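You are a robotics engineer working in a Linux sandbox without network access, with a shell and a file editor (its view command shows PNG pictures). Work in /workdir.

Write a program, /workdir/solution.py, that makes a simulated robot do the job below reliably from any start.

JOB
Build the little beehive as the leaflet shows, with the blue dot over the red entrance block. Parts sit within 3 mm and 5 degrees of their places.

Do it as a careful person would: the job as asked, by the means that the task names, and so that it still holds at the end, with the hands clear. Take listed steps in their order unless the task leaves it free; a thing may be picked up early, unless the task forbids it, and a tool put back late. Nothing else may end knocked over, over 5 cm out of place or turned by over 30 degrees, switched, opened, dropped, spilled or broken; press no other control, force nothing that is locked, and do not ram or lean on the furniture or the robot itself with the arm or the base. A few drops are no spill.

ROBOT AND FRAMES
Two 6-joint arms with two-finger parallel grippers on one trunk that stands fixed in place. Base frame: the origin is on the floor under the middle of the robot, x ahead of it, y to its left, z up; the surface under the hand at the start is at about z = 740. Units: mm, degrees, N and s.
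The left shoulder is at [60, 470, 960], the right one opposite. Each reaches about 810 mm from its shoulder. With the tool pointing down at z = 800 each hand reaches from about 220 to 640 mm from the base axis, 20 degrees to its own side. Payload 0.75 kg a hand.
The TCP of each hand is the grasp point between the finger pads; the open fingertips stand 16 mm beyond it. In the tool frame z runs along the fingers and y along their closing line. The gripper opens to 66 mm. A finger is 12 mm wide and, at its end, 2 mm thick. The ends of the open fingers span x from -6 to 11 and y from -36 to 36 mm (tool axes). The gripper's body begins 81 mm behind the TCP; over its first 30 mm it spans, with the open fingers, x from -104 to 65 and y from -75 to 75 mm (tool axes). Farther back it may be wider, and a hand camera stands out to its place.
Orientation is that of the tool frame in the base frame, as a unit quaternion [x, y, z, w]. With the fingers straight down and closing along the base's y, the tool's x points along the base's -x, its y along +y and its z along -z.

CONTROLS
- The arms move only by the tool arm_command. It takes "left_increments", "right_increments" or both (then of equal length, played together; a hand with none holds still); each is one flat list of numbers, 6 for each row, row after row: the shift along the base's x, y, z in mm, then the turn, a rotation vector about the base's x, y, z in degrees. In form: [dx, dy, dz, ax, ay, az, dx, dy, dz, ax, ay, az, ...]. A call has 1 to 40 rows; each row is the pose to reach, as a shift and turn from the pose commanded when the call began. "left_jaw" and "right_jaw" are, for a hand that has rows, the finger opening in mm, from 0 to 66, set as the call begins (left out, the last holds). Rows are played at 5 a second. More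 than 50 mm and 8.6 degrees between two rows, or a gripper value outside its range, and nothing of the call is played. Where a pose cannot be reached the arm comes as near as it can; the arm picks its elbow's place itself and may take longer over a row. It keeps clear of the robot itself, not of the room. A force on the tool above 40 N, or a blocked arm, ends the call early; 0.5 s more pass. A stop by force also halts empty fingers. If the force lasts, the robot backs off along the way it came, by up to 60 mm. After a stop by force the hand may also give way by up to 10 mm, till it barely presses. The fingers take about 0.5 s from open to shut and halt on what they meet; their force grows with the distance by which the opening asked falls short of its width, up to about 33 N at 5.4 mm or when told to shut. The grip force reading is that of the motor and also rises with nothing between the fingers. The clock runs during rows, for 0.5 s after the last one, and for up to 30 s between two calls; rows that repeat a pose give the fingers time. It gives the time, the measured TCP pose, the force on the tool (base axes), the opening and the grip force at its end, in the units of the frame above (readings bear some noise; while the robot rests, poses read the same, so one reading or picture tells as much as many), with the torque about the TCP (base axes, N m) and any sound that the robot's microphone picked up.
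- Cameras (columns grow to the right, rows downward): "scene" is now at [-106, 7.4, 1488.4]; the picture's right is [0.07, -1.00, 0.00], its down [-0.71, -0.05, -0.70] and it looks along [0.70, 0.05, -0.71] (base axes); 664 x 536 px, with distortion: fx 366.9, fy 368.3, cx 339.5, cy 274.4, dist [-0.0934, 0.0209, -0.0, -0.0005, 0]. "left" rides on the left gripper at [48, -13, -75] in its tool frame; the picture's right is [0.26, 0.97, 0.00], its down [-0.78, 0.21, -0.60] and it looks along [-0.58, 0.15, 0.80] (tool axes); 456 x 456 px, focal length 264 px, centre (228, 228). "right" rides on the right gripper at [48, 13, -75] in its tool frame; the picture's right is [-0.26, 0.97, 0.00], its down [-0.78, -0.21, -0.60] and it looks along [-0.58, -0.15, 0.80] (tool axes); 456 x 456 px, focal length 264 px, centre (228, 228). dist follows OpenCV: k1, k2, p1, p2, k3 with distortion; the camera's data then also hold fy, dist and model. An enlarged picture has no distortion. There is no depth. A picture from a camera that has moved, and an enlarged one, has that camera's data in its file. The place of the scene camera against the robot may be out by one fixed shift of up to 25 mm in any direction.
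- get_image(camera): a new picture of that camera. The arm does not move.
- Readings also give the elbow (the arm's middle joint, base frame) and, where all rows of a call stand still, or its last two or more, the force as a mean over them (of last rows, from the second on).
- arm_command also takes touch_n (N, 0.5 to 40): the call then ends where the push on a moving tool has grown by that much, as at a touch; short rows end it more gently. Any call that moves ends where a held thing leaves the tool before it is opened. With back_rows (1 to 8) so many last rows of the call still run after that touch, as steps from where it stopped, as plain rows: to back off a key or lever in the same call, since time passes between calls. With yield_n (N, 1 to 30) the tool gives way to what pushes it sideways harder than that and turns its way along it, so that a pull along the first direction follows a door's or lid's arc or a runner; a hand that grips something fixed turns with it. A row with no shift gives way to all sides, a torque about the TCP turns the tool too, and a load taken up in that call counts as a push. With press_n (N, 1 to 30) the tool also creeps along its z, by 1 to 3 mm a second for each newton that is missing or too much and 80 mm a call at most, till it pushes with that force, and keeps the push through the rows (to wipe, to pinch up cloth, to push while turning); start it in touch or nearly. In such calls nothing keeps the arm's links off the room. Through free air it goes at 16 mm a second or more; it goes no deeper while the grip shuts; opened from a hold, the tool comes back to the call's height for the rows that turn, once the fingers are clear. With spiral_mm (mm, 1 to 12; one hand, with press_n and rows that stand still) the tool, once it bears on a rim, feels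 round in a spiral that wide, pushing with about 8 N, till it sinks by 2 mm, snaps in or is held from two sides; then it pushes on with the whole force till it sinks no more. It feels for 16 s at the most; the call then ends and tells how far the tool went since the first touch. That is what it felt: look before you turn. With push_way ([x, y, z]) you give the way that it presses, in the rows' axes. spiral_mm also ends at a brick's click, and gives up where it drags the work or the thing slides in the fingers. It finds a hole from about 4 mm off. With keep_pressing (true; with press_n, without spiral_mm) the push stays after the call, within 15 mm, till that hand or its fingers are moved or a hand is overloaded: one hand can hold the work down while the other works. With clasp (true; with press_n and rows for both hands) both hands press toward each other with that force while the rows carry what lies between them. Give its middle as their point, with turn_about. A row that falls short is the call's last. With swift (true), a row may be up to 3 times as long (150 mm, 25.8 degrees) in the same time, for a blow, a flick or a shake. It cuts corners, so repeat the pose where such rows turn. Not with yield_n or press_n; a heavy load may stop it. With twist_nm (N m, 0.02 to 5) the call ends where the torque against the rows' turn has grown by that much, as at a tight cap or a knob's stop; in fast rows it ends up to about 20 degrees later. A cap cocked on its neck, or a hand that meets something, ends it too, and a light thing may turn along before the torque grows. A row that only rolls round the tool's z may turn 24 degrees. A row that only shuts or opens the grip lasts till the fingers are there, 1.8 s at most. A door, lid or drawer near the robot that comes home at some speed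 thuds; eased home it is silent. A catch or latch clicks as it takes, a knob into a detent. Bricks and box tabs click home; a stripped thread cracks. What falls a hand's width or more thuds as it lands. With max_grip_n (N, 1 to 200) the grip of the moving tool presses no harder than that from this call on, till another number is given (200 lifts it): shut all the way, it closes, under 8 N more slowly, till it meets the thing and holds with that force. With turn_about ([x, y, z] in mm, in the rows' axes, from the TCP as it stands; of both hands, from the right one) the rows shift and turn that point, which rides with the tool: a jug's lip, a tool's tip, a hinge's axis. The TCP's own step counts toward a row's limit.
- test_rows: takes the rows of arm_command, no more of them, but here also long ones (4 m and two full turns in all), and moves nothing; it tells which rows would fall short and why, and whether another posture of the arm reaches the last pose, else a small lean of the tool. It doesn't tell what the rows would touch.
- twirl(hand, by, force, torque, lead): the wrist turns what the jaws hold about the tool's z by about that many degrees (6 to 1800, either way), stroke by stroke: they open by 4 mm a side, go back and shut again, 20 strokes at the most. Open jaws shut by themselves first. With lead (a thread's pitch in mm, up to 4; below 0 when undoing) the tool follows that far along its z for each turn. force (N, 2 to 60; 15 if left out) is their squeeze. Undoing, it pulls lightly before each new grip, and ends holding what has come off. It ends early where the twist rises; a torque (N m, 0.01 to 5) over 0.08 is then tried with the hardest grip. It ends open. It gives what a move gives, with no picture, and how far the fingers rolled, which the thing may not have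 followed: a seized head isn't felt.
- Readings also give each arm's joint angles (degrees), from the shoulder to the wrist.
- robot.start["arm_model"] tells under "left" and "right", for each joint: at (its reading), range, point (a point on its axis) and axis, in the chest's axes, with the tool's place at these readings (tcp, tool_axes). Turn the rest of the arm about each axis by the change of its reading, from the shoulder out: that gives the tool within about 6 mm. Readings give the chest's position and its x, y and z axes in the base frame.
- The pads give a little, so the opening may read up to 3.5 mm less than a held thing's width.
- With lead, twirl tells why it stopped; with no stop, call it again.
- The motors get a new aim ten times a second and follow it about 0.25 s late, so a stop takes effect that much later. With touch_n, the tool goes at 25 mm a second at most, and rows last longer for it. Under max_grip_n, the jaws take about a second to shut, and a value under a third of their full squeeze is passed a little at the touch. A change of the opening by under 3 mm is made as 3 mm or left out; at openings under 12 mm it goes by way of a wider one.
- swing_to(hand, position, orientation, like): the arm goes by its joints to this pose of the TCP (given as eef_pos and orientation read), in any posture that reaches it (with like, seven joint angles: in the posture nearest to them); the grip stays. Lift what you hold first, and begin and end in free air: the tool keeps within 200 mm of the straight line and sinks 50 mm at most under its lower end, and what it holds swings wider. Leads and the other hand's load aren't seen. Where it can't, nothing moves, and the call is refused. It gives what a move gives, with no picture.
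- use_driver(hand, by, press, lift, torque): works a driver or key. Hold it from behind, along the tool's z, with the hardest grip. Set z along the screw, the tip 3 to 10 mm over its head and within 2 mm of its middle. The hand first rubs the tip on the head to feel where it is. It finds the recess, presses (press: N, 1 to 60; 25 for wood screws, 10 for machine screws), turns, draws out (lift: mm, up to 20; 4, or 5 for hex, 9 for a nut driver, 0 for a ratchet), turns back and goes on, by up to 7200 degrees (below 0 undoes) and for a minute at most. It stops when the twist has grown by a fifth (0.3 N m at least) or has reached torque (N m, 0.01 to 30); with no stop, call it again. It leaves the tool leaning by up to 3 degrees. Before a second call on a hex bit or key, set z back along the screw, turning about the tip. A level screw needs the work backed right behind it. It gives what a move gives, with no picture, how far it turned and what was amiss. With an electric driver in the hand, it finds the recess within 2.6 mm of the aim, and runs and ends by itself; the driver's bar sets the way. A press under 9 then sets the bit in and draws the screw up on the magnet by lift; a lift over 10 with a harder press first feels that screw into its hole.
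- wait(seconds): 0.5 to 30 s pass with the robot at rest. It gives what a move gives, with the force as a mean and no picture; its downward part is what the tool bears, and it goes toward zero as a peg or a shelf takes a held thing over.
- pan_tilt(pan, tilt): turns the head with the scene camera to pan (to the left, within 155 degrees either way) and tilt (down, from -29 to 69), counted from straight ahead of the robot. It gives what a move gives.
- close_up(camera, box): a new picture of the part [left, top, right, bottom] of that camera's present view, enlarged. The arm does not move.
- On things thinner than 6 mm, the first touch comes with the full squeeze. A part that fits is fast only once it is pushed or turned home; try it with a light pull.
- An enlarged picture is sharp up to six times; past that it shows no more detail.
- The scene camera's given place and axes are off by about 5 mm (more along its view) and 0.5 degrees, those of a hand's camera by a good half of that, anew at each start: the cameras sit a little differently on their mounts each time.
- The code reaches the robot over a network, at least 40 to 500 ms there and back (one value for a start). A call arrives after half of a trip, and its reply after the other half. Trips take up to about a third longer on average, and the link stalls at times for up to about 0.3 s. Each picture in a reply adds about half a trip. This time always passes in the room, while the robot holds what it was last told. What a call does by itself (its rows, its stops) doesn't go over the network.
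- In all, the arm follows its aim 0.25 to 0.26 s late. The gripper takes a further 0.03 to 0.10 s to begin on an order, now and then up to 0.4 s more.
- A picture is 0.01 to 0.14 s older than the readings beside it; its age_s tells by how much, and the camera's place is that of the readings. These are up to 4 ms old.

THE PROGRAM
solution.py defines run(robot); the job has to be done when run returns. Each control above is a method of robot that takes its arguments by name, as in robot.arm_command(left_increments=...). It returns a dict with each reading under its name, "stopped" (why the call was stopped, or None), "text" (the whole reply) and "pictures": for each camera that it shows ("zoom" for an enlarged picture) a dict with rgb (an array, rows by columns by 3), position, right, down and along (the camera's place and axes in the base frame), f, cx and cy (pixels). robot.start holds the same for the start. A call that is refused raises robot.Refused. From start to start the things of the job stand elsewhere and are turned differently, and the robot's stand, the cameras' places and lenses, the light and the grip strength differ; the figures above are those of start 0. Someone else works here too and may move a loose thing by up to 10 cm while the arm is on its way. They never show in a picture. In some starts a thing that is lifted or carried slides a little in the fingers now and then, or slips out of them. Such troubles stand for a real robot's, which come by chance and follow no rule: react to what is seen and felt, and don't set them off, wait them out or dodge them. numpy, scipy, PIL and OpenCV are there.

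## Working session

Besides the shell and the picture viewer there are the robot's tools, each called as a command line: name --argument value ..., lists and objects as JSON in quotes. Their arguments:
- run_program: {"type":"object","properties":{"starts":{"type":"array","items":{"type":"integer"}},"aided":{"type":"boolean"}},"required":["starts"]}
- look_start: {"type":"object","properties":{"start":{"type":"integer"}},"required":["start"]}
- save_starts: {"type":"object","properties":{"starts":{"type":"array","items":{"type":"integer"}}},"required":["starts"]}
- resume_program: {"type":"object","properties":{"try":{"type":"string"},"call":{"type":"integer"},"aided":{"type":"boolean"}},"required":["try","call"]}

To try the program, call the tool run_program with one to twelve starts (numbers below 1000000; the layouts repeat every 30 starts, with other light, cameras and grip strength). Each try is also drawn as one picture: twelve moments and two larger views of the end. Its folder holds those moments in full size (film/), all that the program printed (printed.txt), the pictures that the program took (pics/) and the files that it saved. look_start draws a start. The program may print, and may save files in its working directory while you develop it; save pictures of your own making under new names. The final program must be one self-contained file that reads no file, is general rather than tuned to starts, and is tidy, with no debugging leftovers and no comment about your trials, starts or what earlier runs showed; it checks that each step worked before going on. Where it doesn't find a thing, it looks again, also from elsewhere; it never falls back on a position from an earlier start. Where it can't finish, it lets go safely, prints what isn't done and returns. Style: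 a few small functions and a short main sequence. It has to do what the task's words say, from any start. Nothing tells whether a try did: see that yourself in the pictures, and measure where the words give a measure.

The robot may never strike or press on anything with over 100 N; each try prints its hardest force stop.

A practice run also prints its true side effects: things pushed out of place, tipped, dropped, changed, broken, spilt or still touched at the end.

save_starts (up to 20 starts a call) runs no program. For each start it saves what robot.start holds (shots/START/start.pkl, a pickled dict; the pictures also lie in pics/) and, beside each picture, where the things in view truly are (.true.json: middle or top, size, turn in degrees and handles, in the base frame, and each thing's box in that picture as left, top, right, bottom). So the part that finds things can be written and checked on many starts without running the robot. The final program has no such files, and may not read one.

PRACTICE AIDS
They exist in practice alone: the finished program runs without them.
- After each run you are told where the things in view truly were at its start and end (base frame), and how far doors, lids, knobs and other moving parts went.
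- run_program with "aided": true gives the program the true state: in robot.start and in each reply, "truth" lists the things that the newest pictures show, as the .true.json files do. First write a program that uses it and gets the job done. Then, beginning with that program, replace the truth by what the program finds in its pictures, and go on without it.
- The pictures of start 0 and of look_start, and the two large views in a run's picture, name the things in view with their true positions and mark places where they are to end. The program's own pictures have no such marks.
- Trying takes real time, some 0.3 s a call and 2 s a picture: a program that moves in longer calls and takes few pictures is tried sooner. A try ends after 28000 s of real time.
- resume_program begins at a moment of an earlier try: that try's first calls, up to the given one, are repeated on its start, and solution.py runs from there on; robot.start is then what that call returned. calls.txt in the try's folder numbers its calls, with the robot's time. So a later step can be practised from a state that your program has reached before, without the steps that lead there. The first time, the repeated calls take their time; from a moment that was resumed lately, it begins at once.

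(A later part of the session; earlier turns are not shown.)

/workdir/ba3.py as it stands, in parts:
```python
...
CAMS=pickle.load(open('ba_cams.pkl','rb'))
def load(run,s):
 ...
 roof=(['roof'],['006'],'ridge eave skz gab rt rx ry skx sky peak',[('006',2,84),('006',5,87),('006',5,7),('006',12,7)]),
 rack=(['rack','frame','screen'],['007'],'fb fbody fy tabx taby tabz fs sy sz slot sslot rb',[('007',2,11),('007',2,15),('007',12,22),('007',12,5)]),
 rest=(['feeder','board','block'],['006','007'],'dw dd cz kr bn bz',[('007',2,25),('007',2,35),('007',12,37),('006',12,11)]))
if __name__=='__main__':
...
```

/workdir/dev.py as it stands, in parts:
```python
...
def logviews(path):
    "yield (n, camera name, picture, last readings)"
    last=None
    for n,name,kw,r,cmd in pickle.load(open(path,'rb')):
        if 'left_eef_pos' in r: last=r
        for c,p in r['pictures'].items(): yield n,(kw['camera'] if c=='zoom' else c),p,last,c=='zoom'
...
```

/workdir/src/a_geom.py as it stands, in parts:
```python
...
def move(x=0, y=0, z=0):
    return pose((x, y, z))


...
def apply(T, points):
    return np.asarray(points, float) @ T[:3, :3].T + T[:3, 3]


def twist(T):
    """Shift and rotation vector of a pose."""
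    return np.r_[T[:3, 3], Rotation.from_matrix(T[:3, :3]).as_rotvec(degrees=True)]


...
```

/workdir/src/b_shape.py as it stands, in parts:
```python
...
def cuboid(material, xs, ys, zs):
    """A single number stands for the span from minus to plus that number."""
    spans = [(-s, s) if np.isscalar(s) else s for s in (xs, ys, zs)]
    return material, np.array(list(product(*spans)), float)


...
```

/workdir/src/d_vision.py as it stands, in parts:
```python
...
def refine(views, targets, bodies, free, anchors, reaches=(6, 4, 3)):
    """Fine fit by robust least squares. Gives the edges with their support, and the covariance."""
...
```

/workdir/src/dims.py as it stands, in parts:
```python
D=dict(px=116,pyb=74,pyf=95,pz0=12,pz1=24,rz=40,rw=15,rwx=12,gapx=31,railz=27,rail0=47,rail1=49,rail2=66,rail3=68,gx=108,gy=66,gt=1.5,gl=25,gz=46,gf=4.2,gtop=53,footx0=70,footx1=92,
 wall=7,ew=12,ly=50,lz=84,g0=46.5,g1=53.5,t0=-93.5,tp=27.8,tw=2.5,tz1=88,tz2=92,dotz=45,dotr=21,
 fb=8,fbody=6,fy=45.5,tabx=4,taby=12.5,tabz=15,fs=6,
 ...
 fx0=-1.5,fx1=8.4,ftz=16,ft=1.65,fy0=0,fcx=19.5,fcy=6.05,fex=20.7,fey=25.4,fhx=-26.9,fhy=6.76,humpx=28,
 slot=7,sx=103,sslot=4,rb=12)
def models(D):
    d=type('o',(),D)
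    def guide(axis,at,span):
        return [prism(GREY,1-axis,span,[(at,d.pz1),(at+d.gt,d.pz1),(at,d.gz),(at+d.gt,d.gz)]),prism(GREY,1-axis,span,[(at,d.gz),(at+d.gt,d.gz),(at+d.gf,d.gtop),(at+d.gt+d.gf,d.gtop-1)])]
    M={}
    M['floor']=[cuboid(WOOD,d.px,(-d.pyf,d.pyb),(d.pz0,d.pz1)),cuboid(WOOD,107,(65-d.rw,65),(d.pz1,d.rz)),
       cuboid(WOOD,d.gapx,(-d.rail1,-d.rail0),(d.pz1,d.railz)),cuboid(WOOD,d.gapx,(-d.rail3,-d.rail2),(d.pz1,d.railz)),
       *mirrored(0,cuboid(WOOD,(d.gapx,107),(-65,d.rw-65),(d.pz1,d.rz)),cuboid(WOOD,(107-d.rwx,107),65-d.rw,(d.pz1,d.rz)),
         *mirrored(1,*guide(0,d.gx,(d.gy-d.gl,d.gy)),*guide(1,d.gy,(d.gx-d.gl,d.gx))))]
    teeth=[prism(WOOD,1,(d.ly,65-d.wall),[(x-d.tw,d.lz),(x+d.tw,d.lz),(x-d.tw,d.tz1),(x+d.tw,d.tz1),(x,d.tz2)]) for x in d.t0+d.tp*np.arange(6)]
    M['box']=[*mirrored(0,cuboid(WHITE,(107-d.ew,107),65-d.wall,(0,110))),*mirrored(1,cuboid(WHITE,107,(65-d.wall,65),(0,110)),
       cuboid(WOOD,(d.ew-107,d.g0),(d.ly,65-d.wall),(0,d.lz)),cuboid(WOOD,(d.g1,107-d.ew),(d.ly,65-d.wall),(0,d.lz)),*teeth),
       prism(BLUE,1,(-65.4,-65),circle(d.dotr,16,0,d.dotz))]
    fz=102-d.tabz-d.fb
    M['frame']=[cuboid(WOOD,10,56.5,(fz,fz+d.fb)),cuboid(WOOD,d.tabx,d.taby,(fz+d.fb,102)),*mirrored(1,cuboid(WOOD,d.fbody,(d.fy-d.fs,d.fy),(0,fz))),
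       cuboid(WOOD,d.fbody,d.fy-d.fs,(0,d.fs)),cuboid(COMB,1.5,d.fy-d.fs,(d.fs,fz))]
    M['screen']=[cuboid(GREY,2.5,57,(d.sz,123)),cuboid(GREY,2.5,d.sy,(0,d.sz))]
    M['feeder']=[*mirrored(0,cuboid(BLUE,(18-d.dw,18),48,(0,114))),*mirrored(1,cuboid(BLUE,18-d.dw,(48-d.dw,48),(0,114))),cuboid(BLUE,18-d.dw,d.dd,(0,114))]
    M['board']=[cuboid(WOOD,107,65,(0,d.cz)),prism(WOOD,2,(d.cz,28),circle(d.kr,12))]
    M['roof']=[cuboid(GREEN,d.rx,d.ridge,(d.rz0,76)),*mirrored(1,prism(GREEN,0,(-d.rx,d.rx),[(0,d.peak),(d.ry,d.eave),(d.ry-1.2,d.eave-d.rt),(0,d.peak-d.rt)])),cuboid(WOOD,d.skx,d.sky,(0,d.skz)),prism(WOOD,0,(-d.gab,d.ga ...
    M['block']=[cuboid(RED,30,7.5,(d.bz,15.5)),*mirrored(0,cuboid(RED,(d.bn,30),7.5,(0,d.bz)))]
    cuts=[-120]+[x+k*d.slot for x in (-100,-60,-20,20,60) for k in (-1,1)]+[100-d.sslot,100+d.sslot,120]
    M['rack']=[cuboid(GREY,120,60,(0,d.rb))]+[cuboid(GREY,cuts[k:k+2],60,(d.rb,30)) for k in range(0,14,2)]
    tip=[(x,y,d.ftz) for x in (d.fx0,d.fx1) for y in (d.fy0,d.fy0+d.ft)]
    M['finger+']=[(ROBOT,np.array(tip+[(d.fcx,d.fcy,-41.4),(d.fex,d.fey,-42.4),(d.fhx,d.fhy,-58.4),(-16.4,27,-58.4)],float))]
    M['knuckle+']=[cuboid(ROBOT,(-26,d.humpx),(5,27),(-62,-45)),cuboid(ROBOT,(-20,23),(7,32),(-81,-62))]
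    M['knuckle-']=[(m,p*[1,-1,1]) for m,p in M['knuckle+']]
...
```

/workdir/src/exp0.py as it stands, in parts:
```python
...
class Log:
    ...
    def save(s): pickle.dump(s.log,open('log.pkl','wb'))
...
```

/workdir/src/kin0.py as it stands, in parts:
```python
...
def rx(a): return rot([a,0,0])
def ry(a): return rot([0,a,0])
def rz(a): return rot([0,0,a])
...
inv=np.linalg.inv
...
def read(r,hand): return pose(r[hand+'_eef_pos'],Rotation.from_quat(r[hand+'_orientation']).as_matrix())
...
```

View /workdir/pics/a.png

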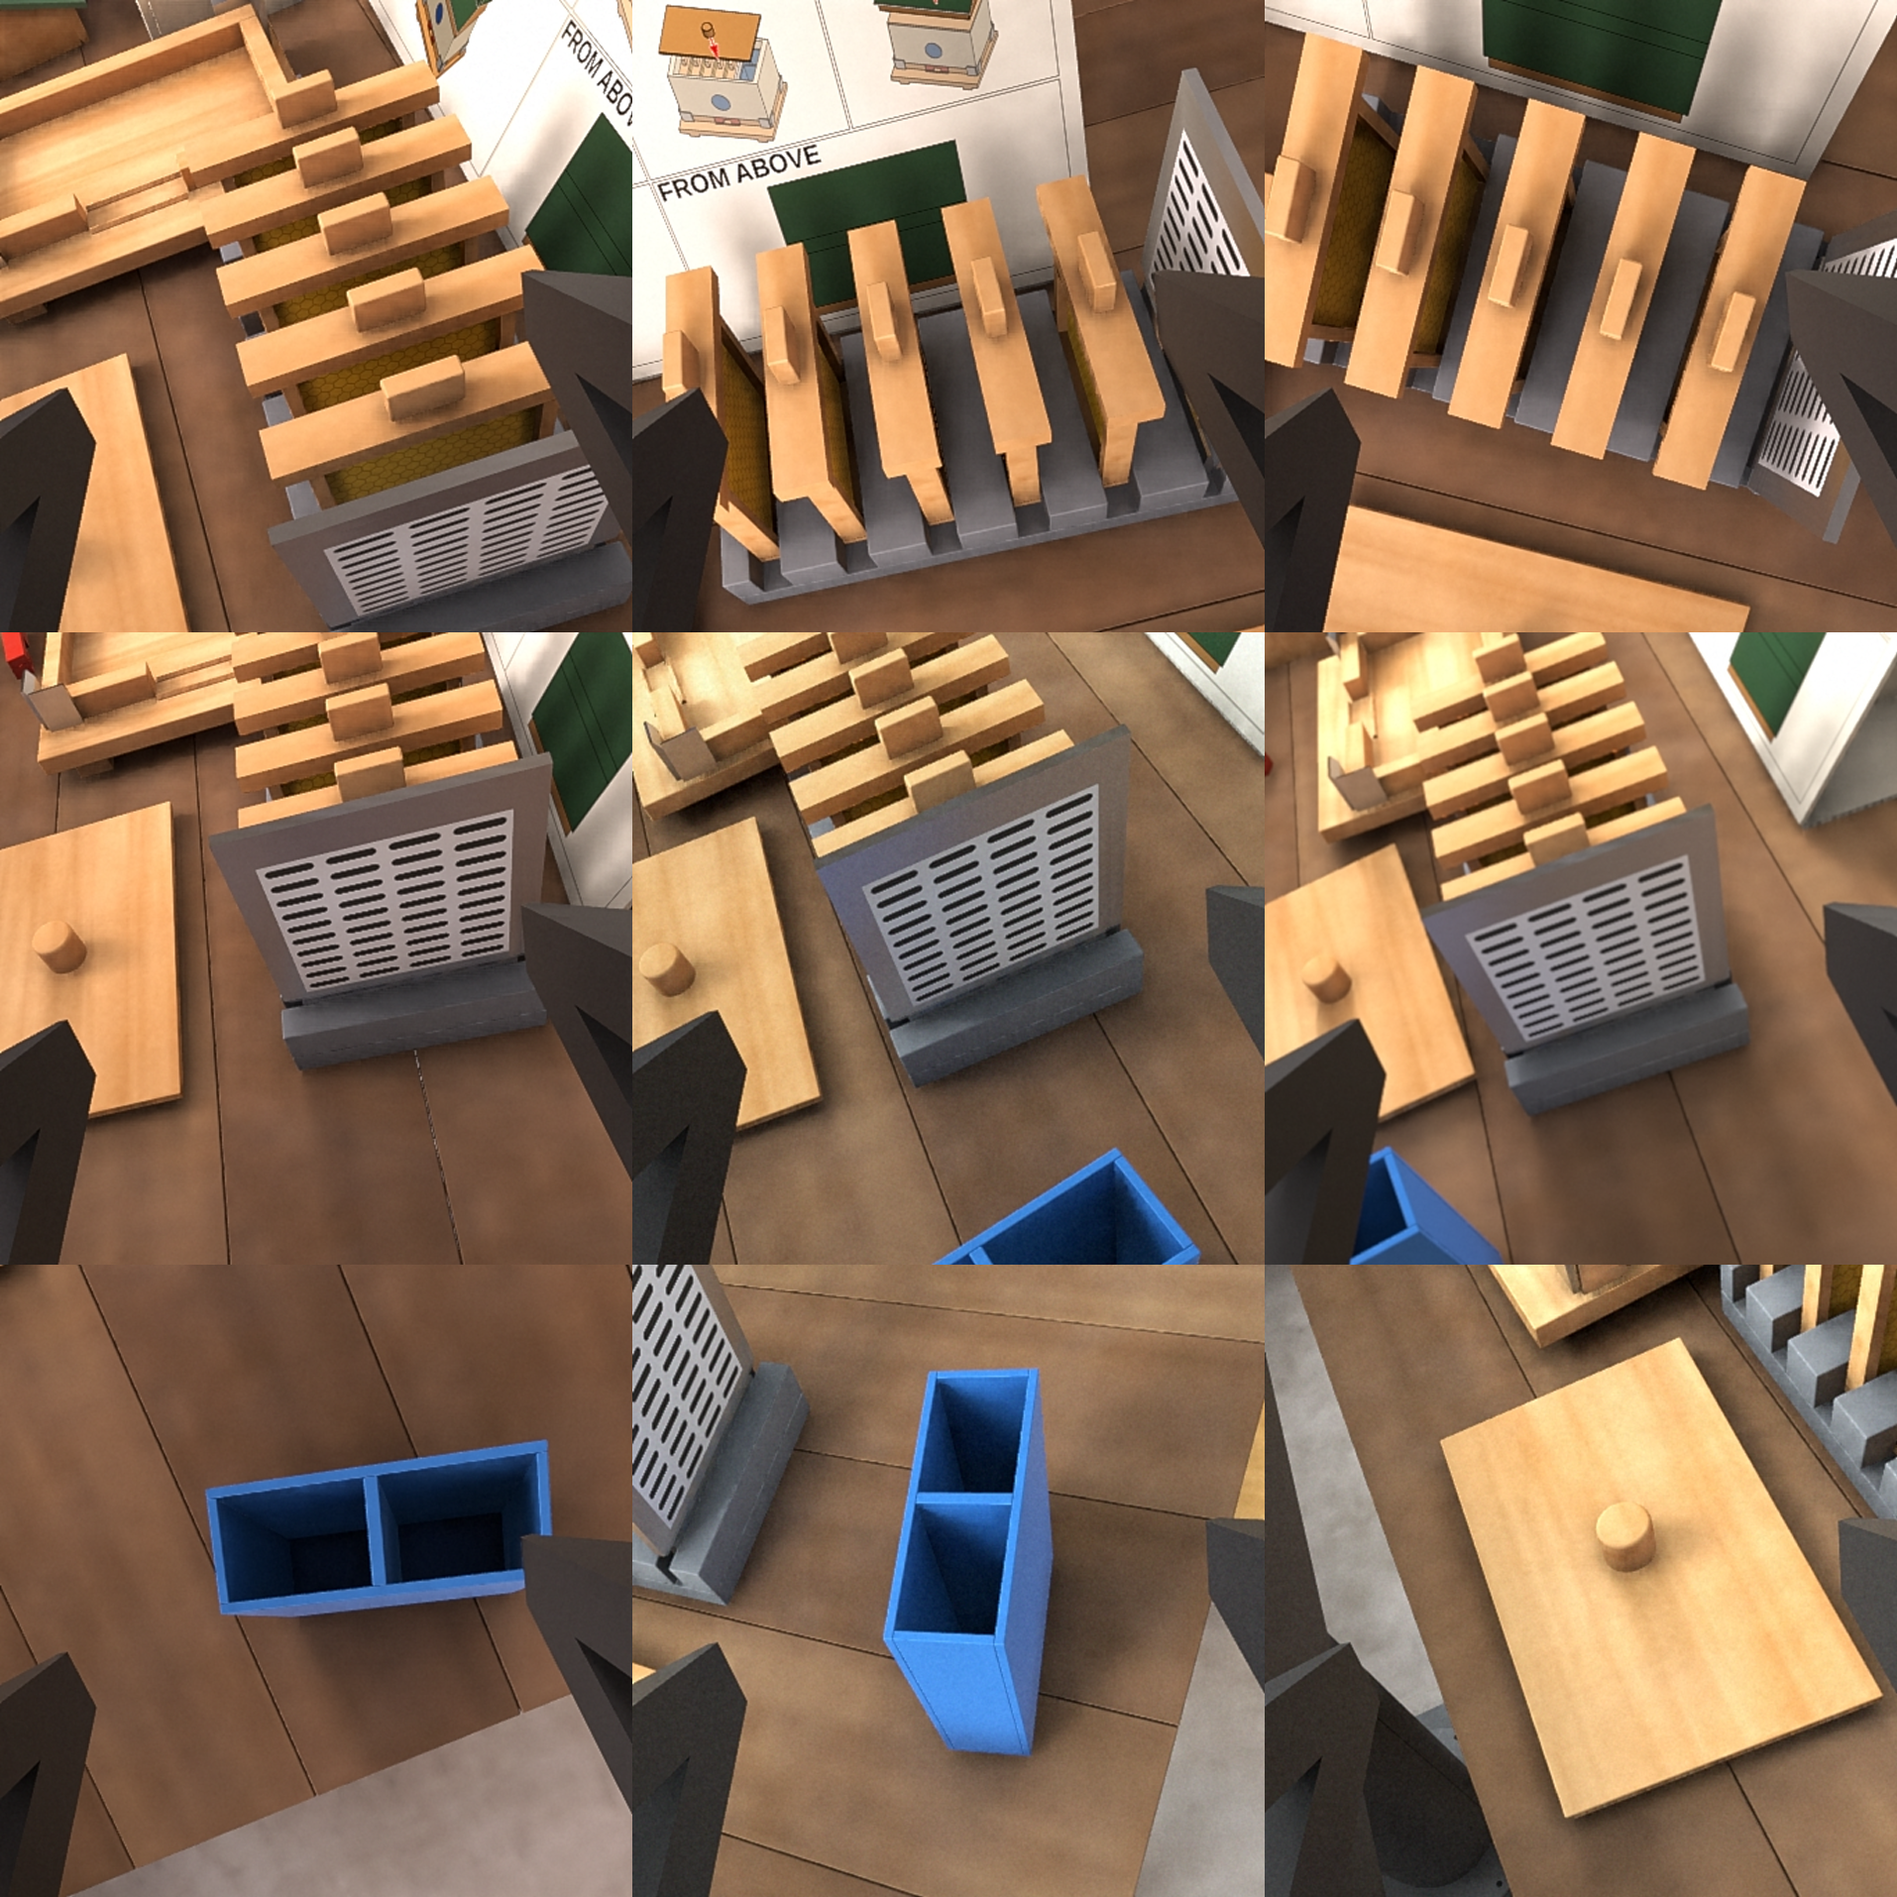

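```bash
cd /workdir && export OMP_NUM_THREADS=1 OPENBLAS_NUM_THREADS=1 && python - <<'E'
s=open('src/dims.py').read()
s=s.replace("pz0=12,pz1=24,rz=40,","pz0=12,pz1=22.5,rz=38.3,").replace("railz=27,","railz=26,").replace("gx=108,gy=66,gt=1.5,gl=25,gz=46,gf=4.2,gtop=53","gx=107.6,gy=65.6,gt=1,gl=24.6,gz=45.3,gf=4.4,gtop=52.3")
s=s.replace("t0=-93.5,tp=27.8,tw=2.5,tz1=88","t0=-94,tp=28,tw=2.8,tz1=87.5")
s=s.replace("[(x-d.tw,d.lz),(x+d.tw,d.lz),(x-d.tw,d.tz1),(x+d.tw,d.tz1),(x,d.tz2)]","[(x-d.tw,d.lz),(min(x+d.tw,46.5),d.lz),(x-d.tw,d.tz1),(min(x+d.tw,46.5),d.tz1),(x,d.tz2)]")
s=s.replace("dotr=21,","dotr=21.5,").replace("sz=12,","sz=16,pw=44,p0=22,p1=108,").replace("cz=8,","cz0=5,cz=10,").replace("bz=6.5","bz=8").replace("sslot=4,","sslot=3.5,")
s=s.replace("cuboid(WOOD,107,65,(0,d.cz))","cuboid(WOOD,107,65,(d.cz0,d.cz)),cuboid(WOOD,80,40,(0,d.cz0))")
s=s.replace("cuboid(GREY,2.5,d.sy,(0,d.sz))]","cuboid(GREY,2.5,d.sy,(0,d.sz)),cuboid(WHITE,2.6,d.pw,(d.p0,d.p1))]")
open('src/dims.py','w').write(s)
s=open('ba3.py').read()
s=s.replace("fs sy sz slot","fs pw p0 p1 slot").replace("dd cz kr","dd cz0 cz kr")
open('ba3.py','w').write(s)
E
(timeout 560 python ba3.py rack rest > o1.txt 2>&1 &) ; cat > kin1.py <<'E'
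src=open('ba3.py').read().split("JOBS=")[0]; exec(src)
out={}
for k in CAMS:
    R={n:r for n,c,p,r,z in logviews(f'runs/{k[0]}_start{k[1]}/log.pkl')}
    for d in load(*k):
        if d['z']: continue
        h=list(d['free'])[0]; r=R[d['n']]; c=d['c']
        E,cov=refine([d['v']],d['B'],d['B']+d['F'],d['free'],d['an'])
        rd=np.eye(4); rd[:3,3]=r[c+'_eef_pos']; rd[:3,:3]=Rotation.from_quat(r[c+'_orientation']).as_matrix()
        out.setdefault((k,c),[]).append((rd,h.local,np.delete(r[c+'_joint angles'],2),np.sqrt(np.diag(cov))))
        print(k,c,d['n'],(h.local-rd)[:3,3],twist(inv(rd)@h.local),np.delete(r[c+'_joint angles'],2).round())
pickle.dump(out,open('kin1.pkl','wb'))
E
python kin1.py; sleep 45; grep = o1.txt
```

```text
('006', 2) left 15 [ 2.36 -6.36  0.98] [3.4  5.95 0.3  1.42 1.67 6.48] [  41.   10.  103.  -15.   50. -139.]
('006', 2) left 56 [ -1.18 -14.15   3.79] [ 2.29 14.05 -3.63 -1.64  2.4   6.22] [ 63.   8. 119. -64.  49. -75.]
('006', 2) left 60 [-6.15 -4.92 -7.81] [-4.24  7.33  7.17 -1.15 -2.92  6.25] [ 10.   6. 121.  65.  47.  75.]
('006', 2) left 63 [ 0.75 -3.11 -6.32] [-0.37 -2.7   6.54 -0.86 -3.79  3.74] [28. 36. 57. 20. 93. 79.]
('006', 2) left 66 [ 3.07 -2.53 -0.52] [-3.79 -0.7   1.08 -2.75 -0.76  6.27] [ 38.   8. 104.  -2.  60.  10.]
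('006', 2) left 69 [ 2.85 -7.58  6.71] [ 2.19  7.52 -7.02 -0.56  3.44  5.34] [ 29.  17.  88. -40.  66. -97.]
('006', 2) left 73 [-3.81 -4.17 -6.13] [-2.59  5.25  5.94  0.48 -3.48  5.36] [-11.  19.  85.  41.  69.  95.]
('006', 2) left 76 [-0.13 -1.74 -0.75] [-0.62 -1.57  0.88 -3.36  1.24  4.84] [  2.  15.  86.   5.  72. -29.]
('006', 2) left 79 [-7.56 -5.67 -7.36] [-4.17  8.35  7.5  -2.72 -2.96  3.15] [-47.  23.  98.  44. 102.  44.]
('006', 2) left 83 [ 4.58 -2.71  4.86] [ 0.19  4.38 -5.72 -2.52  3.3   3.91] [ 23.   6.  98. -27.  91. -64.]
('006', 5) left 15 [-2.59  0.8  -1.34] [-2.98 -0.41  0.24 -1.12 -1.7  -3.52] [  53.    8.  105.  -20.   53. -125.]
('006', 5) left 56 [-2.7   7.16 -6.58] [-6.75 -7.14  2.29  0.88 -2.35 -3.37] [ 76.  11. 113. -59.  59. -70.]
('006', 5) left 60 [5.48 5.65 2.34] [-0.52 -6.99 -4.26  1.5   1.69 -3.93] [ 23.  -2. 131.  71.  37.  77.]
('006', 5) left 63 [-1.11 -0.3   3.95] [ 2.23  0.75 -3.37  1.44  2.32 -1.95] [37. 29. 68. 20. 86. 85.]
('006', 5) left 66 [-2.53 -0.43  0.68] [ 1.88 -1.6  -0.99  2.32  0.08 -3.63] [ 51.   6. 107.  -4.  60.  23.]
('006', 5) left 69 [-3.74  2.53 -5.02] [-4.15 -4.29  3.16  0.19 -2.74 -3.05] [ 36.  -2. 113. -43.  65. -87.]
('006', 5) left 73 [4.82 3.58 5.69] [ 3.09 -5.87 -4.95  1.22  2.16 -3.07] [-18.  -0. 112.  43.  68.  85.]
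('006', 5) left 76 [2.51 0.93 4.09] [ 0.23 -1.98 -4.46  1.95  2.29 -1.6 ] [-5. 20. 77. 23. 95. 66.]
('006', 5) left 79 [ 1.94 -0.88  1.49] [-2.33  0.15 -1.15  1.97 -2.05 -3.03] [ -1.  -7. 113.   6.  67. -32.]
('006', 5) left 82 [-1.22 -0.44 -2.72] [-1.35 -1.17  2.44  0.75 -3.16 -1.92] [ 17.  16.  80. -19.  91. -72.]
('006', 5) left 86 [8.1  3.51 4.13] [ 2.59 -8.53 -3.96  2.99  0.58 -1.61] [-56.   1. 131.  37.  98.  32.]
('006', 5) left 89 [-5.25 -2.56 -2.2 ] [-3.33 -5.24  0.66  2.27 -2.36 -1.72] [ 46.  -6. 112. -20.  98. -42.]
('006', 12) left 15 [-3.19 -4.87  2.09] [-1.47  5.24 -2.94 -2.37  0.57 -4.25] [  59.   10.  103.  -22.   55. -119.]
('006', 12) left 56 [-6.94 -5.82  0.67] [-4.03  5.78 -5.74 -2.03 -0.75 -4.63] [ 80.  15. 107. -57.  63. -70.]
('006', 12) left 60 [-0.89  1.93  0.13] [-1.29  0.21 -1.68  1.08  0.18 -4.09] [ 31.  -3. 132.  74.  30.  80.]
('006', 12) left 63 [-2.26 -5.04  0.88] [ 5.31 -1.46  0.98  1.62  0.16 -3.88] [41. 29. 67. 20. 84. 90.]
('006', 12) left 66 [-3.   -5.64  3.39] [-0.67 -6.36 -3.39  1.23 -1.26 -4.02] [ 56.   8. 104.  -5.  61.  29.]
('006', 12) left 69 [-1.75 -3.95  0.57] [-2.63  1.89 -2.91 -1.73 -0.3  -4.21] [ 36.   3. 108. -42.  66. -87.]
('006', 12) left 73 [-0.57  2.62 -0.21] [-2.11 -0.78 -1.47  1.65 -0.19 -3.99] [-14.   2. 109.  43.  65.  88.]
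('006', 12) left 76 [-0.2   1.12 -0.58] [-1.15  0.54  0.11  1.48 -0.43 -4.11] [-2. 23. 72. 23. 96. 69.]
('006', 12) left 79 [2.   0.48 1.7 ] [-1.74  1.38 -1.48 -0.57 -0.83 -4.07] [  2.  -4. 110.   5.  67. -28.]
('006', 12) left 82 [-0.11 -1.27 -0.04] [-1.2  -0.12 -0.4  -1.44 -0.56 -3.95] [ 19.  21.  74. -19.  94. -71.]
('006', 12) left 86 [-2.31  2.26 -3.74] [-4.56  1.87 -0.39  0.63 -1.89 -4.38] [-52.   3. 128.  39.  97.  34.]
('006', 12) left 89 [-1.63 -2.96 -1.18] [-3.15 -1.63 -0.46 -1.   -1.36 -3.94] [ 43.  -3. 109. -21.  97. -45.]
('007', 2) right 10 [-3.62  7.98  0.59] [ 3.28 -6.1   5.4   2.75 -0.49 -3.92] [ 13.  16. 110.  85.  50.  63.]
('007', 2) right 14 [ 5.46 -1.12  5.44] [ 7.52  0.22  2.02 -1.56  1.8  -3.41] [ 68.  31.  81. -64.  70. -78.]
('007', 2) right 17 [ 3.09 -2.35 -2.47] [ 0.67  3.23  3.21 -2.42 -1.51 -3.83] [  45.   30.   59.  -13.   66. -153.]
('007', 2) right 21 [-2.72  6.21 -1.02] [ 1.47 -3.67  5.59  3.03 -0.62 -3.32] [ -6.  22. 102.  70.  74.  61.]
('007', 2) right 24 [-1.5   1.87 -3.2 ] [-0.51 -1.92  3.48  2.2  -1.77 -3.77] [ -5.   8. 100.  31.  69.  95.]
('007', 2) right 27 [ 1.25 -2.92  0.82] [-1.24 -2.92 -0.85  1.94  1.69 -3.69] [14.  7. 97.  0. 78. 14.]
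('007', 2) right 31 [ 2.44 10.69 -0.27] [ 4.16 -7.94  6.31  2.73 -0.37 -4.34] [-11. -18. 146.  81.  33.  74.]
('007', 2) right 34 [-4.17  7.65  2.36] [ 5.42 -5.54  4.63  2.82 -0.22 -3.93] [ 16.  -4. 141.  84.  51.  54.]
('007', 2) right 38 [ 1.79 -4.43 -2.39] [-5.27 -0.61  0.66  1.96 -2.29 -3.33] [ 46.  24.  70.  20.  82. 104.]
('007', 7) right 10 [  6.6  -10.85   5.16] [ 1.16  9.82 -9.5  -3.91  1.83  3.34] [-12.   5. 126.  74.  68.  54.]
('007', 7) right 14 [-5.25 -6.43 -7.67] [-8.79  7.07  0.65 -0.76 -3.68  3.8 ] [ 69.   4. 122. -68.  66. -63.]
('007', 7) right 17 [-1.41  0.49  1.69] [-0.23 -0.92 -2.05  2.7   0.6   4.81] [  35.    0.  102.  -10.   51. -161.]
('007', 7) right 21 [ 5.95 -9.01  4.88] [ 1.06  7.32 -9.26 -4.04  1.76  2.2 ] [-29.  18. 106.  58.  91.  52.]
('007', 7) right 24 [ 4.69 -2.37  5.43] [ 2.22  5.13 -5.08 -2.39  3.23  3.44] [-20. -21. 129.  31.  75.  81.]
('007', 7) right 27 [-1.09  6.22  1.54] [ 1.17  6.21 -1.56 -3.43 -0.46  3.54] [ 13. -26. 129.  -0.  78.  13.]
('007', 7) right 30 [  2.76 -11.53   6.84] [ 3.58 11.34 -6.77 -3.6   2.19  2.64] [-70. -48. 162.  54.  84.  64.]
('007', 7) right 33 [ 8.38 -6.49  4.51] [ 1.59  9.3  -6.6  -3.98  1.43  3.31] [-16. -11. 148.  64.  72.  46.]
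('007', 7) right 36 [0.7  4.52 5.45] [ 5.21  2.73 -3.99 -1.47  3.74  3.58] [ 36.   3. 101.  20.  76.  92.]
('007', 12) right 10 [-2.67 -1.63 -3.43] [-4.13 -1.99 -0.75 -1.47 -1.15 -1.58] [ -2.   3. 128.  81.  60.  54.]
('007', 12) right 14 [-7.62 11.08 -1.31] [-5.86 -9.51 -7.59  1.88 -0.03 -1.04] [ 73.  12. 111. -66.  70. -65.]
('007', 12) right 17 [-3.74  8.15  3.74] [ 1.12 -8.87 -3.8   0.38  2.45 -1.42] [  43.    7.   94.  -14.   54. -152.]
('007', 12) right 21 [-2.49 -2.03 -3.9 ] [-4.56 -2.11 -0.5  -1.36 -1.25 -1.38] [-21.  16. 109.  63.  84.  54.]
('007', 12) right 24 [-0.62 -3.27 -0.71] [-3.19  0.57 -1.04 -1.94 -0.14 -1.22] [-15.   1. 109.  32.  72.  85.]
('007', 12) right 27 [1.24 1.66 2.83] [-1.15  1.67 -2.86  0.25 -1.51 -0.9 ] [  7.  -4. 110.   0.  76.   8.]
('007', 12) right 30 [-5.03 -6.18 -0.24] [-4.56  2.74 -5.94 -1.64 -0.76 -1.13] [-32. -24. 151.  71.  50.  69.]
('007', 12) right 33 [-1.6  -1.66 -3.59] [-4.09 -1.2   0.18 -1.13 -1.36 -1.39] [-10. -13. 150.  68.  68.  48.]
('007', 12) right 36 [-0.71  7.43 -0.15] [ 6.36  3.1   2.39 -1.89 -0.37 -1.  ] [40.  4. 99. 20. 76. 95.]
```

```bash
cd /workdir && export OMP_NUM_THREADS=1 OPENBLAS_NUM_THREADS=1 && grep = o1.txt; cat > kin2.py <<'E'
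exec(open('dev.py').read())
SIDE={'left':-1,'right':1}
def links(hand,q):
    s=SIDE[hand]; L=[move(60,-470*s,960)]
    for step in (rz(s*q[0]),ry(q[1]),move(60,0,300)@ry(q[2]-90),move(300)@rx(s*q[3]),ry(q[4]),rx(s*q[5])@move(199.8)@ry(90)): L.append(L[-1]@step)
    return L
def cols(hand,q):
    L=links(hand,q); T=L[-1]; C={}
    def rot(a,p): return np.r_[T[:3,:3].T@np.radians(np.cross(a,T[:3,3]-p)),T[:3,:3].T@a]
    def sh(a): return np.r_[T[:3,:3].T@a,0,0,0]
    ax=[2,1,1,0,1,2]
    com=[(.8,apply(L[2],(30,0,220))),(.7,apply(L[3],(170,0,0))),(.7,apply(L[6],(0,0,-110)))]
    for j in range(6):
        a,p=L[j+1][:3,ax[j]],L[j+1][:3,3]; C[f'q{j+1}']=rot(a,p)
        tau=sum(m*9.8*np.cross(c-p,[0,0,-1e-3])@a for m,c in com[(0,0,1,2,2,2)[j]:])
        C[f'g{j+1}']=tau*C[f'q{j+1}']; C[f'b{j+1}']=np.tanh(tau/.05)*C[f'q{j+1}']; C[f's{j+1}']=np.radians(q[j]-[0,0,100,0,60,0][j])*C[f'q{j+1}']
        C[f'sin{j+1}']=np.sin(np.radians(q[j]))*C[f'q{j+1}']; C[f'cos{j+1}']=np.cos(np.radians(q[j]))*C[f'q{j+1}']
    for i in range(7):
        for k,n in enumerate('xyz'):
            C[f'R{i}{n}']=rot(L[i][:3,k],L[i][:3,3]); C[f'T{i}{n}']=sh(L[i][:3,k])*3; C[f'P{i}{n}']=rot(L[i][:3,k],T[:3,3])
    return C
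data=pickle.load(open('kin1.pkl','rb'))
W=np.array([1,1,1,3.5,3.5,3.5])
prep=[([cols(c,q) for rd,tr,q,sd in v],np.array([twist(inv(rd)@tr) for rd,tr,q,sd in v])) for (k,c),v in data.items()]
def fit(keys,show=False):
    res=[]
    for C,y in prep:
        A=np.array([[c[k]*W for k in keys] for c in C]).transpose(0,2,1); Y=y*W
        for i in range(len(A)):
            m=np.arange(len(A))!=i; a=A[m].reshape(-1,len(keys)); x=np.linalg.solve(a.T@a+.3*np.eye(len(keys)),a.T@Y[m].ravel()); res.append(Y[i]-A[i]@x)
        if show: print(dict(zip(keys,x.round(2).tolist())))
    res=np.array(res)
    if show: print('rms',np.sqrt((res**2).mean(0))/W)
    return np.sqrt((res**2).mean())
if __name__=='__main__':
  Q=[f'q{j}' for j in range(1,7)]
  fit(Q,True)
  for start in (Q,[]):
    keys=list(start)
    for it in range(16-len(start)):
        sc={k:fit(keys+[k]) for k in prep[0][0][0] if k not in keys}; o=sorted(sc,key=sc.get)[:4]; keys.append(o[0]); print([(k,round(float(sc[k]),2)) for k in o])
    fit(keys,True)
E
python kin2.py
```

```text
fb=8.37(0.04) fbody=5.99(0.01) fy=45.72(0.03) tabx=3.84(0.01) taby=12.73(0.02) tabz=14.72(0.03) fs=5.64(0.04) pw=45.30(0.04) p0=25.46(0.14) p1=108.40(0.07) slot=7.16(0.01) sslot=3.66(0.02) rb=13.03(0.06)
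dw=3.01(0.02) dd=2.07(0.02) cz0=9.37(0.09) cz=9.46(0.06) kr=12.09(0.03) bn=10.20(0.07) bz=8.33(0.13)
{'q1': -1.49, 'q2': 0.18, 'q3': -0.12, 'q4': 3.51, 'q5': -0.49, 'q6': 2.8}
{'q1': 1.0, 'q2': -0.38, 'q3': 0.43, 'q4': -2.68, 'q5': -0.65, 'q6': -1.13}
{'q1': -0.36, 'q2': -0.74, 'q3': 0.77, 'q4': 0.05, 'q5': -1.67, 'q6': -4.44}
{'q1': 0.41, 'q2': 1.14, 'q3': -1.5, 'q4': -1.77, 'q5': 2.38, 'q6': -2.57}
{'q1': -1.26, 'q2': -0.68, 'q3': 0.6, 'q4': 3.06, 'q5': -1.38, 'q6': 1.72}
{'q1': 0.46, 'q2': -0.88, 'q3': 0.82, 'q4': -0.35, 'q5': -2.09, 'q6': -0.8}
rms [2.04 1.96 2.26 0.34 0.35 0.24]
[('T0x', 1.03), ('sin1', 1.35), ('s1', 1.35), ('T0y', 1.48)]
[('T0y', 0.85), ('R0x', 0.93), ('P0z', 0.94), ('P1z', 0.94)]
[('R0y', 0.76), ('R0x', 0.77), ('P0x', 0.81), ('P1x', 0.81)]
[('R0x', 0.72), ('R6y', 0.73), ('P6y', 0.73), ('P0x', 0.73)]
[('R6y', 0.69), ('P6y', 0.69), ('g4', 0.71), ('sin4', 0.71)]
[('R6x', 0.69), ('P6x', 0.69), ('T0z', 0.69), ('T1z', 0.69)]
[('T0z', 0.68), ('T1z', 0.68), ('sin3', 0.68), ('P0y', 0.68)]
[('P1y', 0.68), ('P2y', 0.68), ('P3y', 0.68), ('sin3', 0.68)]
[('sin3', 0.68), ('P0y', 0.68), ('s4', 0.68), ('cos2', 0.68)]
[('P2x', 0.67), ('P1x', 0.67), ('cos2', 0.67), ('T4z', 0.67)]
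{'q1': -0.94, 'q2': -0.15, 'q3': -0.22, 'q4': 3.43, 'q5': -0.46, 'q6': 3.21, 'T0x': -0.63, 'T0y': -1.51, 'R0y': -0.03, 'R0x': 0.49, 'R6y': -0.04, 'R6x': -0.08, 'T0z': -0.61, 'P1y': 0.3, 'sin3': 0.04, 'P2x': -0.22}
{'q1': 0.65, 'q2': 0.2, 'q3': 0.92, 'q4': -2.74, 'q5': -0.45, 'q6': -1.38, 'T0x': -0.24, 'T0y': 1.18, 'R0y': 0.02, 'R0x': -0.1, 'R6y': -0.23, 'R6x': 0.18, 'T0z': 0.5, 'P1y': -0.29, 'sin3': -1.02, 'P2x': 0.14}
{'q1': -0.09, 'q2': -0.48, 'q3': 0.26, 'q4': 0.07, 'q5': -1.46, 'q6': -4.12, 'T0x': -1.8, 'T0y': 0.16, 'R0y': 0.7, 'R0x': 0.06, 'R6y': 0.12, 'R6x': -0.03, 'T0z': 0.33, 'P1y': -0.13, 'sin3': -0.46, 'P2x': -0.02}
{'q1': 0.47, 'q2': 0.64, 'q3': -0.25, 'q4': -1.69, 'q5': 2.25, 'q6': -2.72, 'T0x': 1.84, 'T0y': 0.52, 'R0y': -0.04, 'R0x': 0.15, 'R6y': -0.24, 'R6x': -0.22, 'T0z': 0.61, 'P1y': -0.09, 'sin3': -0.2, 'P2x': -0.08}
{'q1': -1.22, 'q2': -0.08, 'q3': -0.07, 'q4': 3.09, 'q5': -1.52, 'q6': 1.62, 'T0x': -1.83, 'T0y': -0.49, 'R0y': 0.33, 'R0x': 0.12, 'R6y': 0.16, 'R6x': 0.09, 'T0z': 0.6, 'P1y': -0.07, 'sin3': 0.02, 'P2x': 0.18}
{'q1': 0.06, 'q2': 0.45, 'q3': -0.63, 'q4': -0.39, 'q5': -1.83, 'q6': -0.96, 'T0x': -3.04, 'T0y': 0.46, 'R0y': -0.07, 'R0x': -0.09, 'R6y': 0.37, 'R6x': -0.03, 'T0z': 0.07, 'P1y': 0.13, 'sin3': -0.07, 'P2x': -0.1}
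rms [0.76 0.66 0.68 0.16 0.22 0.16]
[('q6', 5.19), ('R5x', 5.19), ('P5x', 5.19), ('R6z', 5.19)]
[('P3x', 3.86), ('P4x', 3.86), ('q4', 3.99), ('R3x', 3.99)]
[('q5', 3.16), ('R4y', 3.16), ('R5y', 3.16), ('sin5', 3.19)]
[('T0x', 2.78), ('T6y', 2.89), ('T3x', 2.92), ('T4x', 2.92)]
[('T6y', 2.38), ('q4', 2.47), ('R3x', 2.47), ('R4x', 2.47)]
[('T0y', 2.2), ('T4y', 2.23), ('T5y', 2.23), ('q4', 2.24)]
[('q4', 1.31), ('R3x', 1.31), ('R4x', 1.31), ('T4y', 1.36)]
[('q1', 0.94), ('R0z', 0.94), ('R1z', 0.94), ('R2z', 0.99)]
[('q3', 0.85), ('b3', 0.85), ('R3y', 0.85), ('g3', 0.86)]
[('R0x', 0.82), ('T2x', 0.82), ('b2', 0.82), ('q2', 0.82)]
[('R6y', 0.78), ('P6y', 0.78), ('T2x', 0.79), ('b2', 0.79)]
[('P0y', 0.74), ('R0y', 0.75), ('T2x', 0.76), ('b2', 0.76)]
[('P1y', 0.71), ('P2y', 0.71), ('P3y', 0.71), ('T3z', 0.73)]
[('P1x', 0.71), ('T4z', 0.71), ('P3z', 0.71), ('sin6', 0.71)]
[('T2x', 0.7), ('b2', 0.7), ('sin6', 0.7), ('T3z', 0.7)]
[('sin3', 0.69), ('T0z', 0.69), ('T1z', 0.69), ('T4z', 0.7)]
{'q6': 3.13, 'P3x': 0.56, 'q5': -0.48, 'T0x': -0.72, 'T6y': -0.04, 'T0y': -1.72, 'q4': 3.34, 'q1': -0.83, 'q3': 0.11, 'R0x': 0.44, 'R6y': -0.04, 'P0y': -0.02, 'P1y': 0.08, 'P1x': -0.58, 'T2x': 0.12, 'sin3': -0.22}
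{'q6': -1.21, 'P3x': -0.18, 'q5': -0.41, 'T0x': -0.26, 'T6y': 0.11, 'T0y': 1.15, 'q4': -2.88, 'q1': 0.73, 'q3': 1.03, 'R0x': -0.1, 'R6y': -0.22, 'P0y': 0.11, 'P1y': -0.18, 'P1x': 0.41, 'T2x': 0.08, 'sin3': -1.13}
{'q6': -4.06, 'P3x': -0.03, 'q5': -1.46, 'T0x': -1.8, 'T6y': -0.02, 'T0y': 0.12, 'q4': 0.08, 'q1': -0.09, 'q3': 0.26, 'R0x': -0.17, 'R6y': 0.1, 'P0y': 0.8, 'P1y': -0.67, 'P1x': 0.21, 'T2x': 0.12, 'sin3': -0.39}
{'q6': -2.81, 'P3x': 0.18, 'q5': 2.27, 'T0x': 1.83, 'T6y': -0.17, 'T0y': 0.48, 'q4': -1.55, 'q1': 0.43, 'q3': 0.16, 'R0x': 0.16, 'R6y': -0.27, 'P0y': -0.12, 'P1y': 0.14, 'P1x': -0.36, 'T2x': 0.82, 'sin3': -0.17}
{'q6': 1.69, 'P3x': 0.2, 'q5': -1.38, 'T0x': -1.87, 'T6y': 0.14, 'T0y': -0.56, 'q4': 2.93, 'q1': -1.13, 'q3': -0.2, 'R0x': 0.07, 'R6y': 0.13, 'P0y': 0.37, 'P1y': -0.15, 'P1x': 0.18, 'T2x': 0.06, 'sin3': 0.02}
{'q6': -0.95, 'P3x': 0.08, 'q5': -1.85, 'T0x': -2.98, 'T6y': -0.03, 'T0y': 0.41, 'q4': -0.39, 'q1': 0.08, 'q3': -0.28, 'R0x': -0.12, 'R6y': 0.39, 'P0y': -0.05, 'P1y': 0.17, 'P1x': -0.14, 'T2x': 0.63, 'sin3': -0.01}
rms [0.78 0.69 0.71 0.17 0.22 0.16]
```

```bash
cd /workdir
python - <<'E'
from PIL import Image
import numpy as np
ims=[Image.open(f'shots/{s}/pics/000_scene.png').convert('RGB').crop((0,30,664,430)).resize((398,240)) for s in range(30)]
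W=Image.new('RGB',(398*5,240*6))
for k,i in enumerate(ims): W.paste(i,(398*(k%5),240*(k//5)))
W.save('pics/a.png')
E
```

```text
(no output)
```

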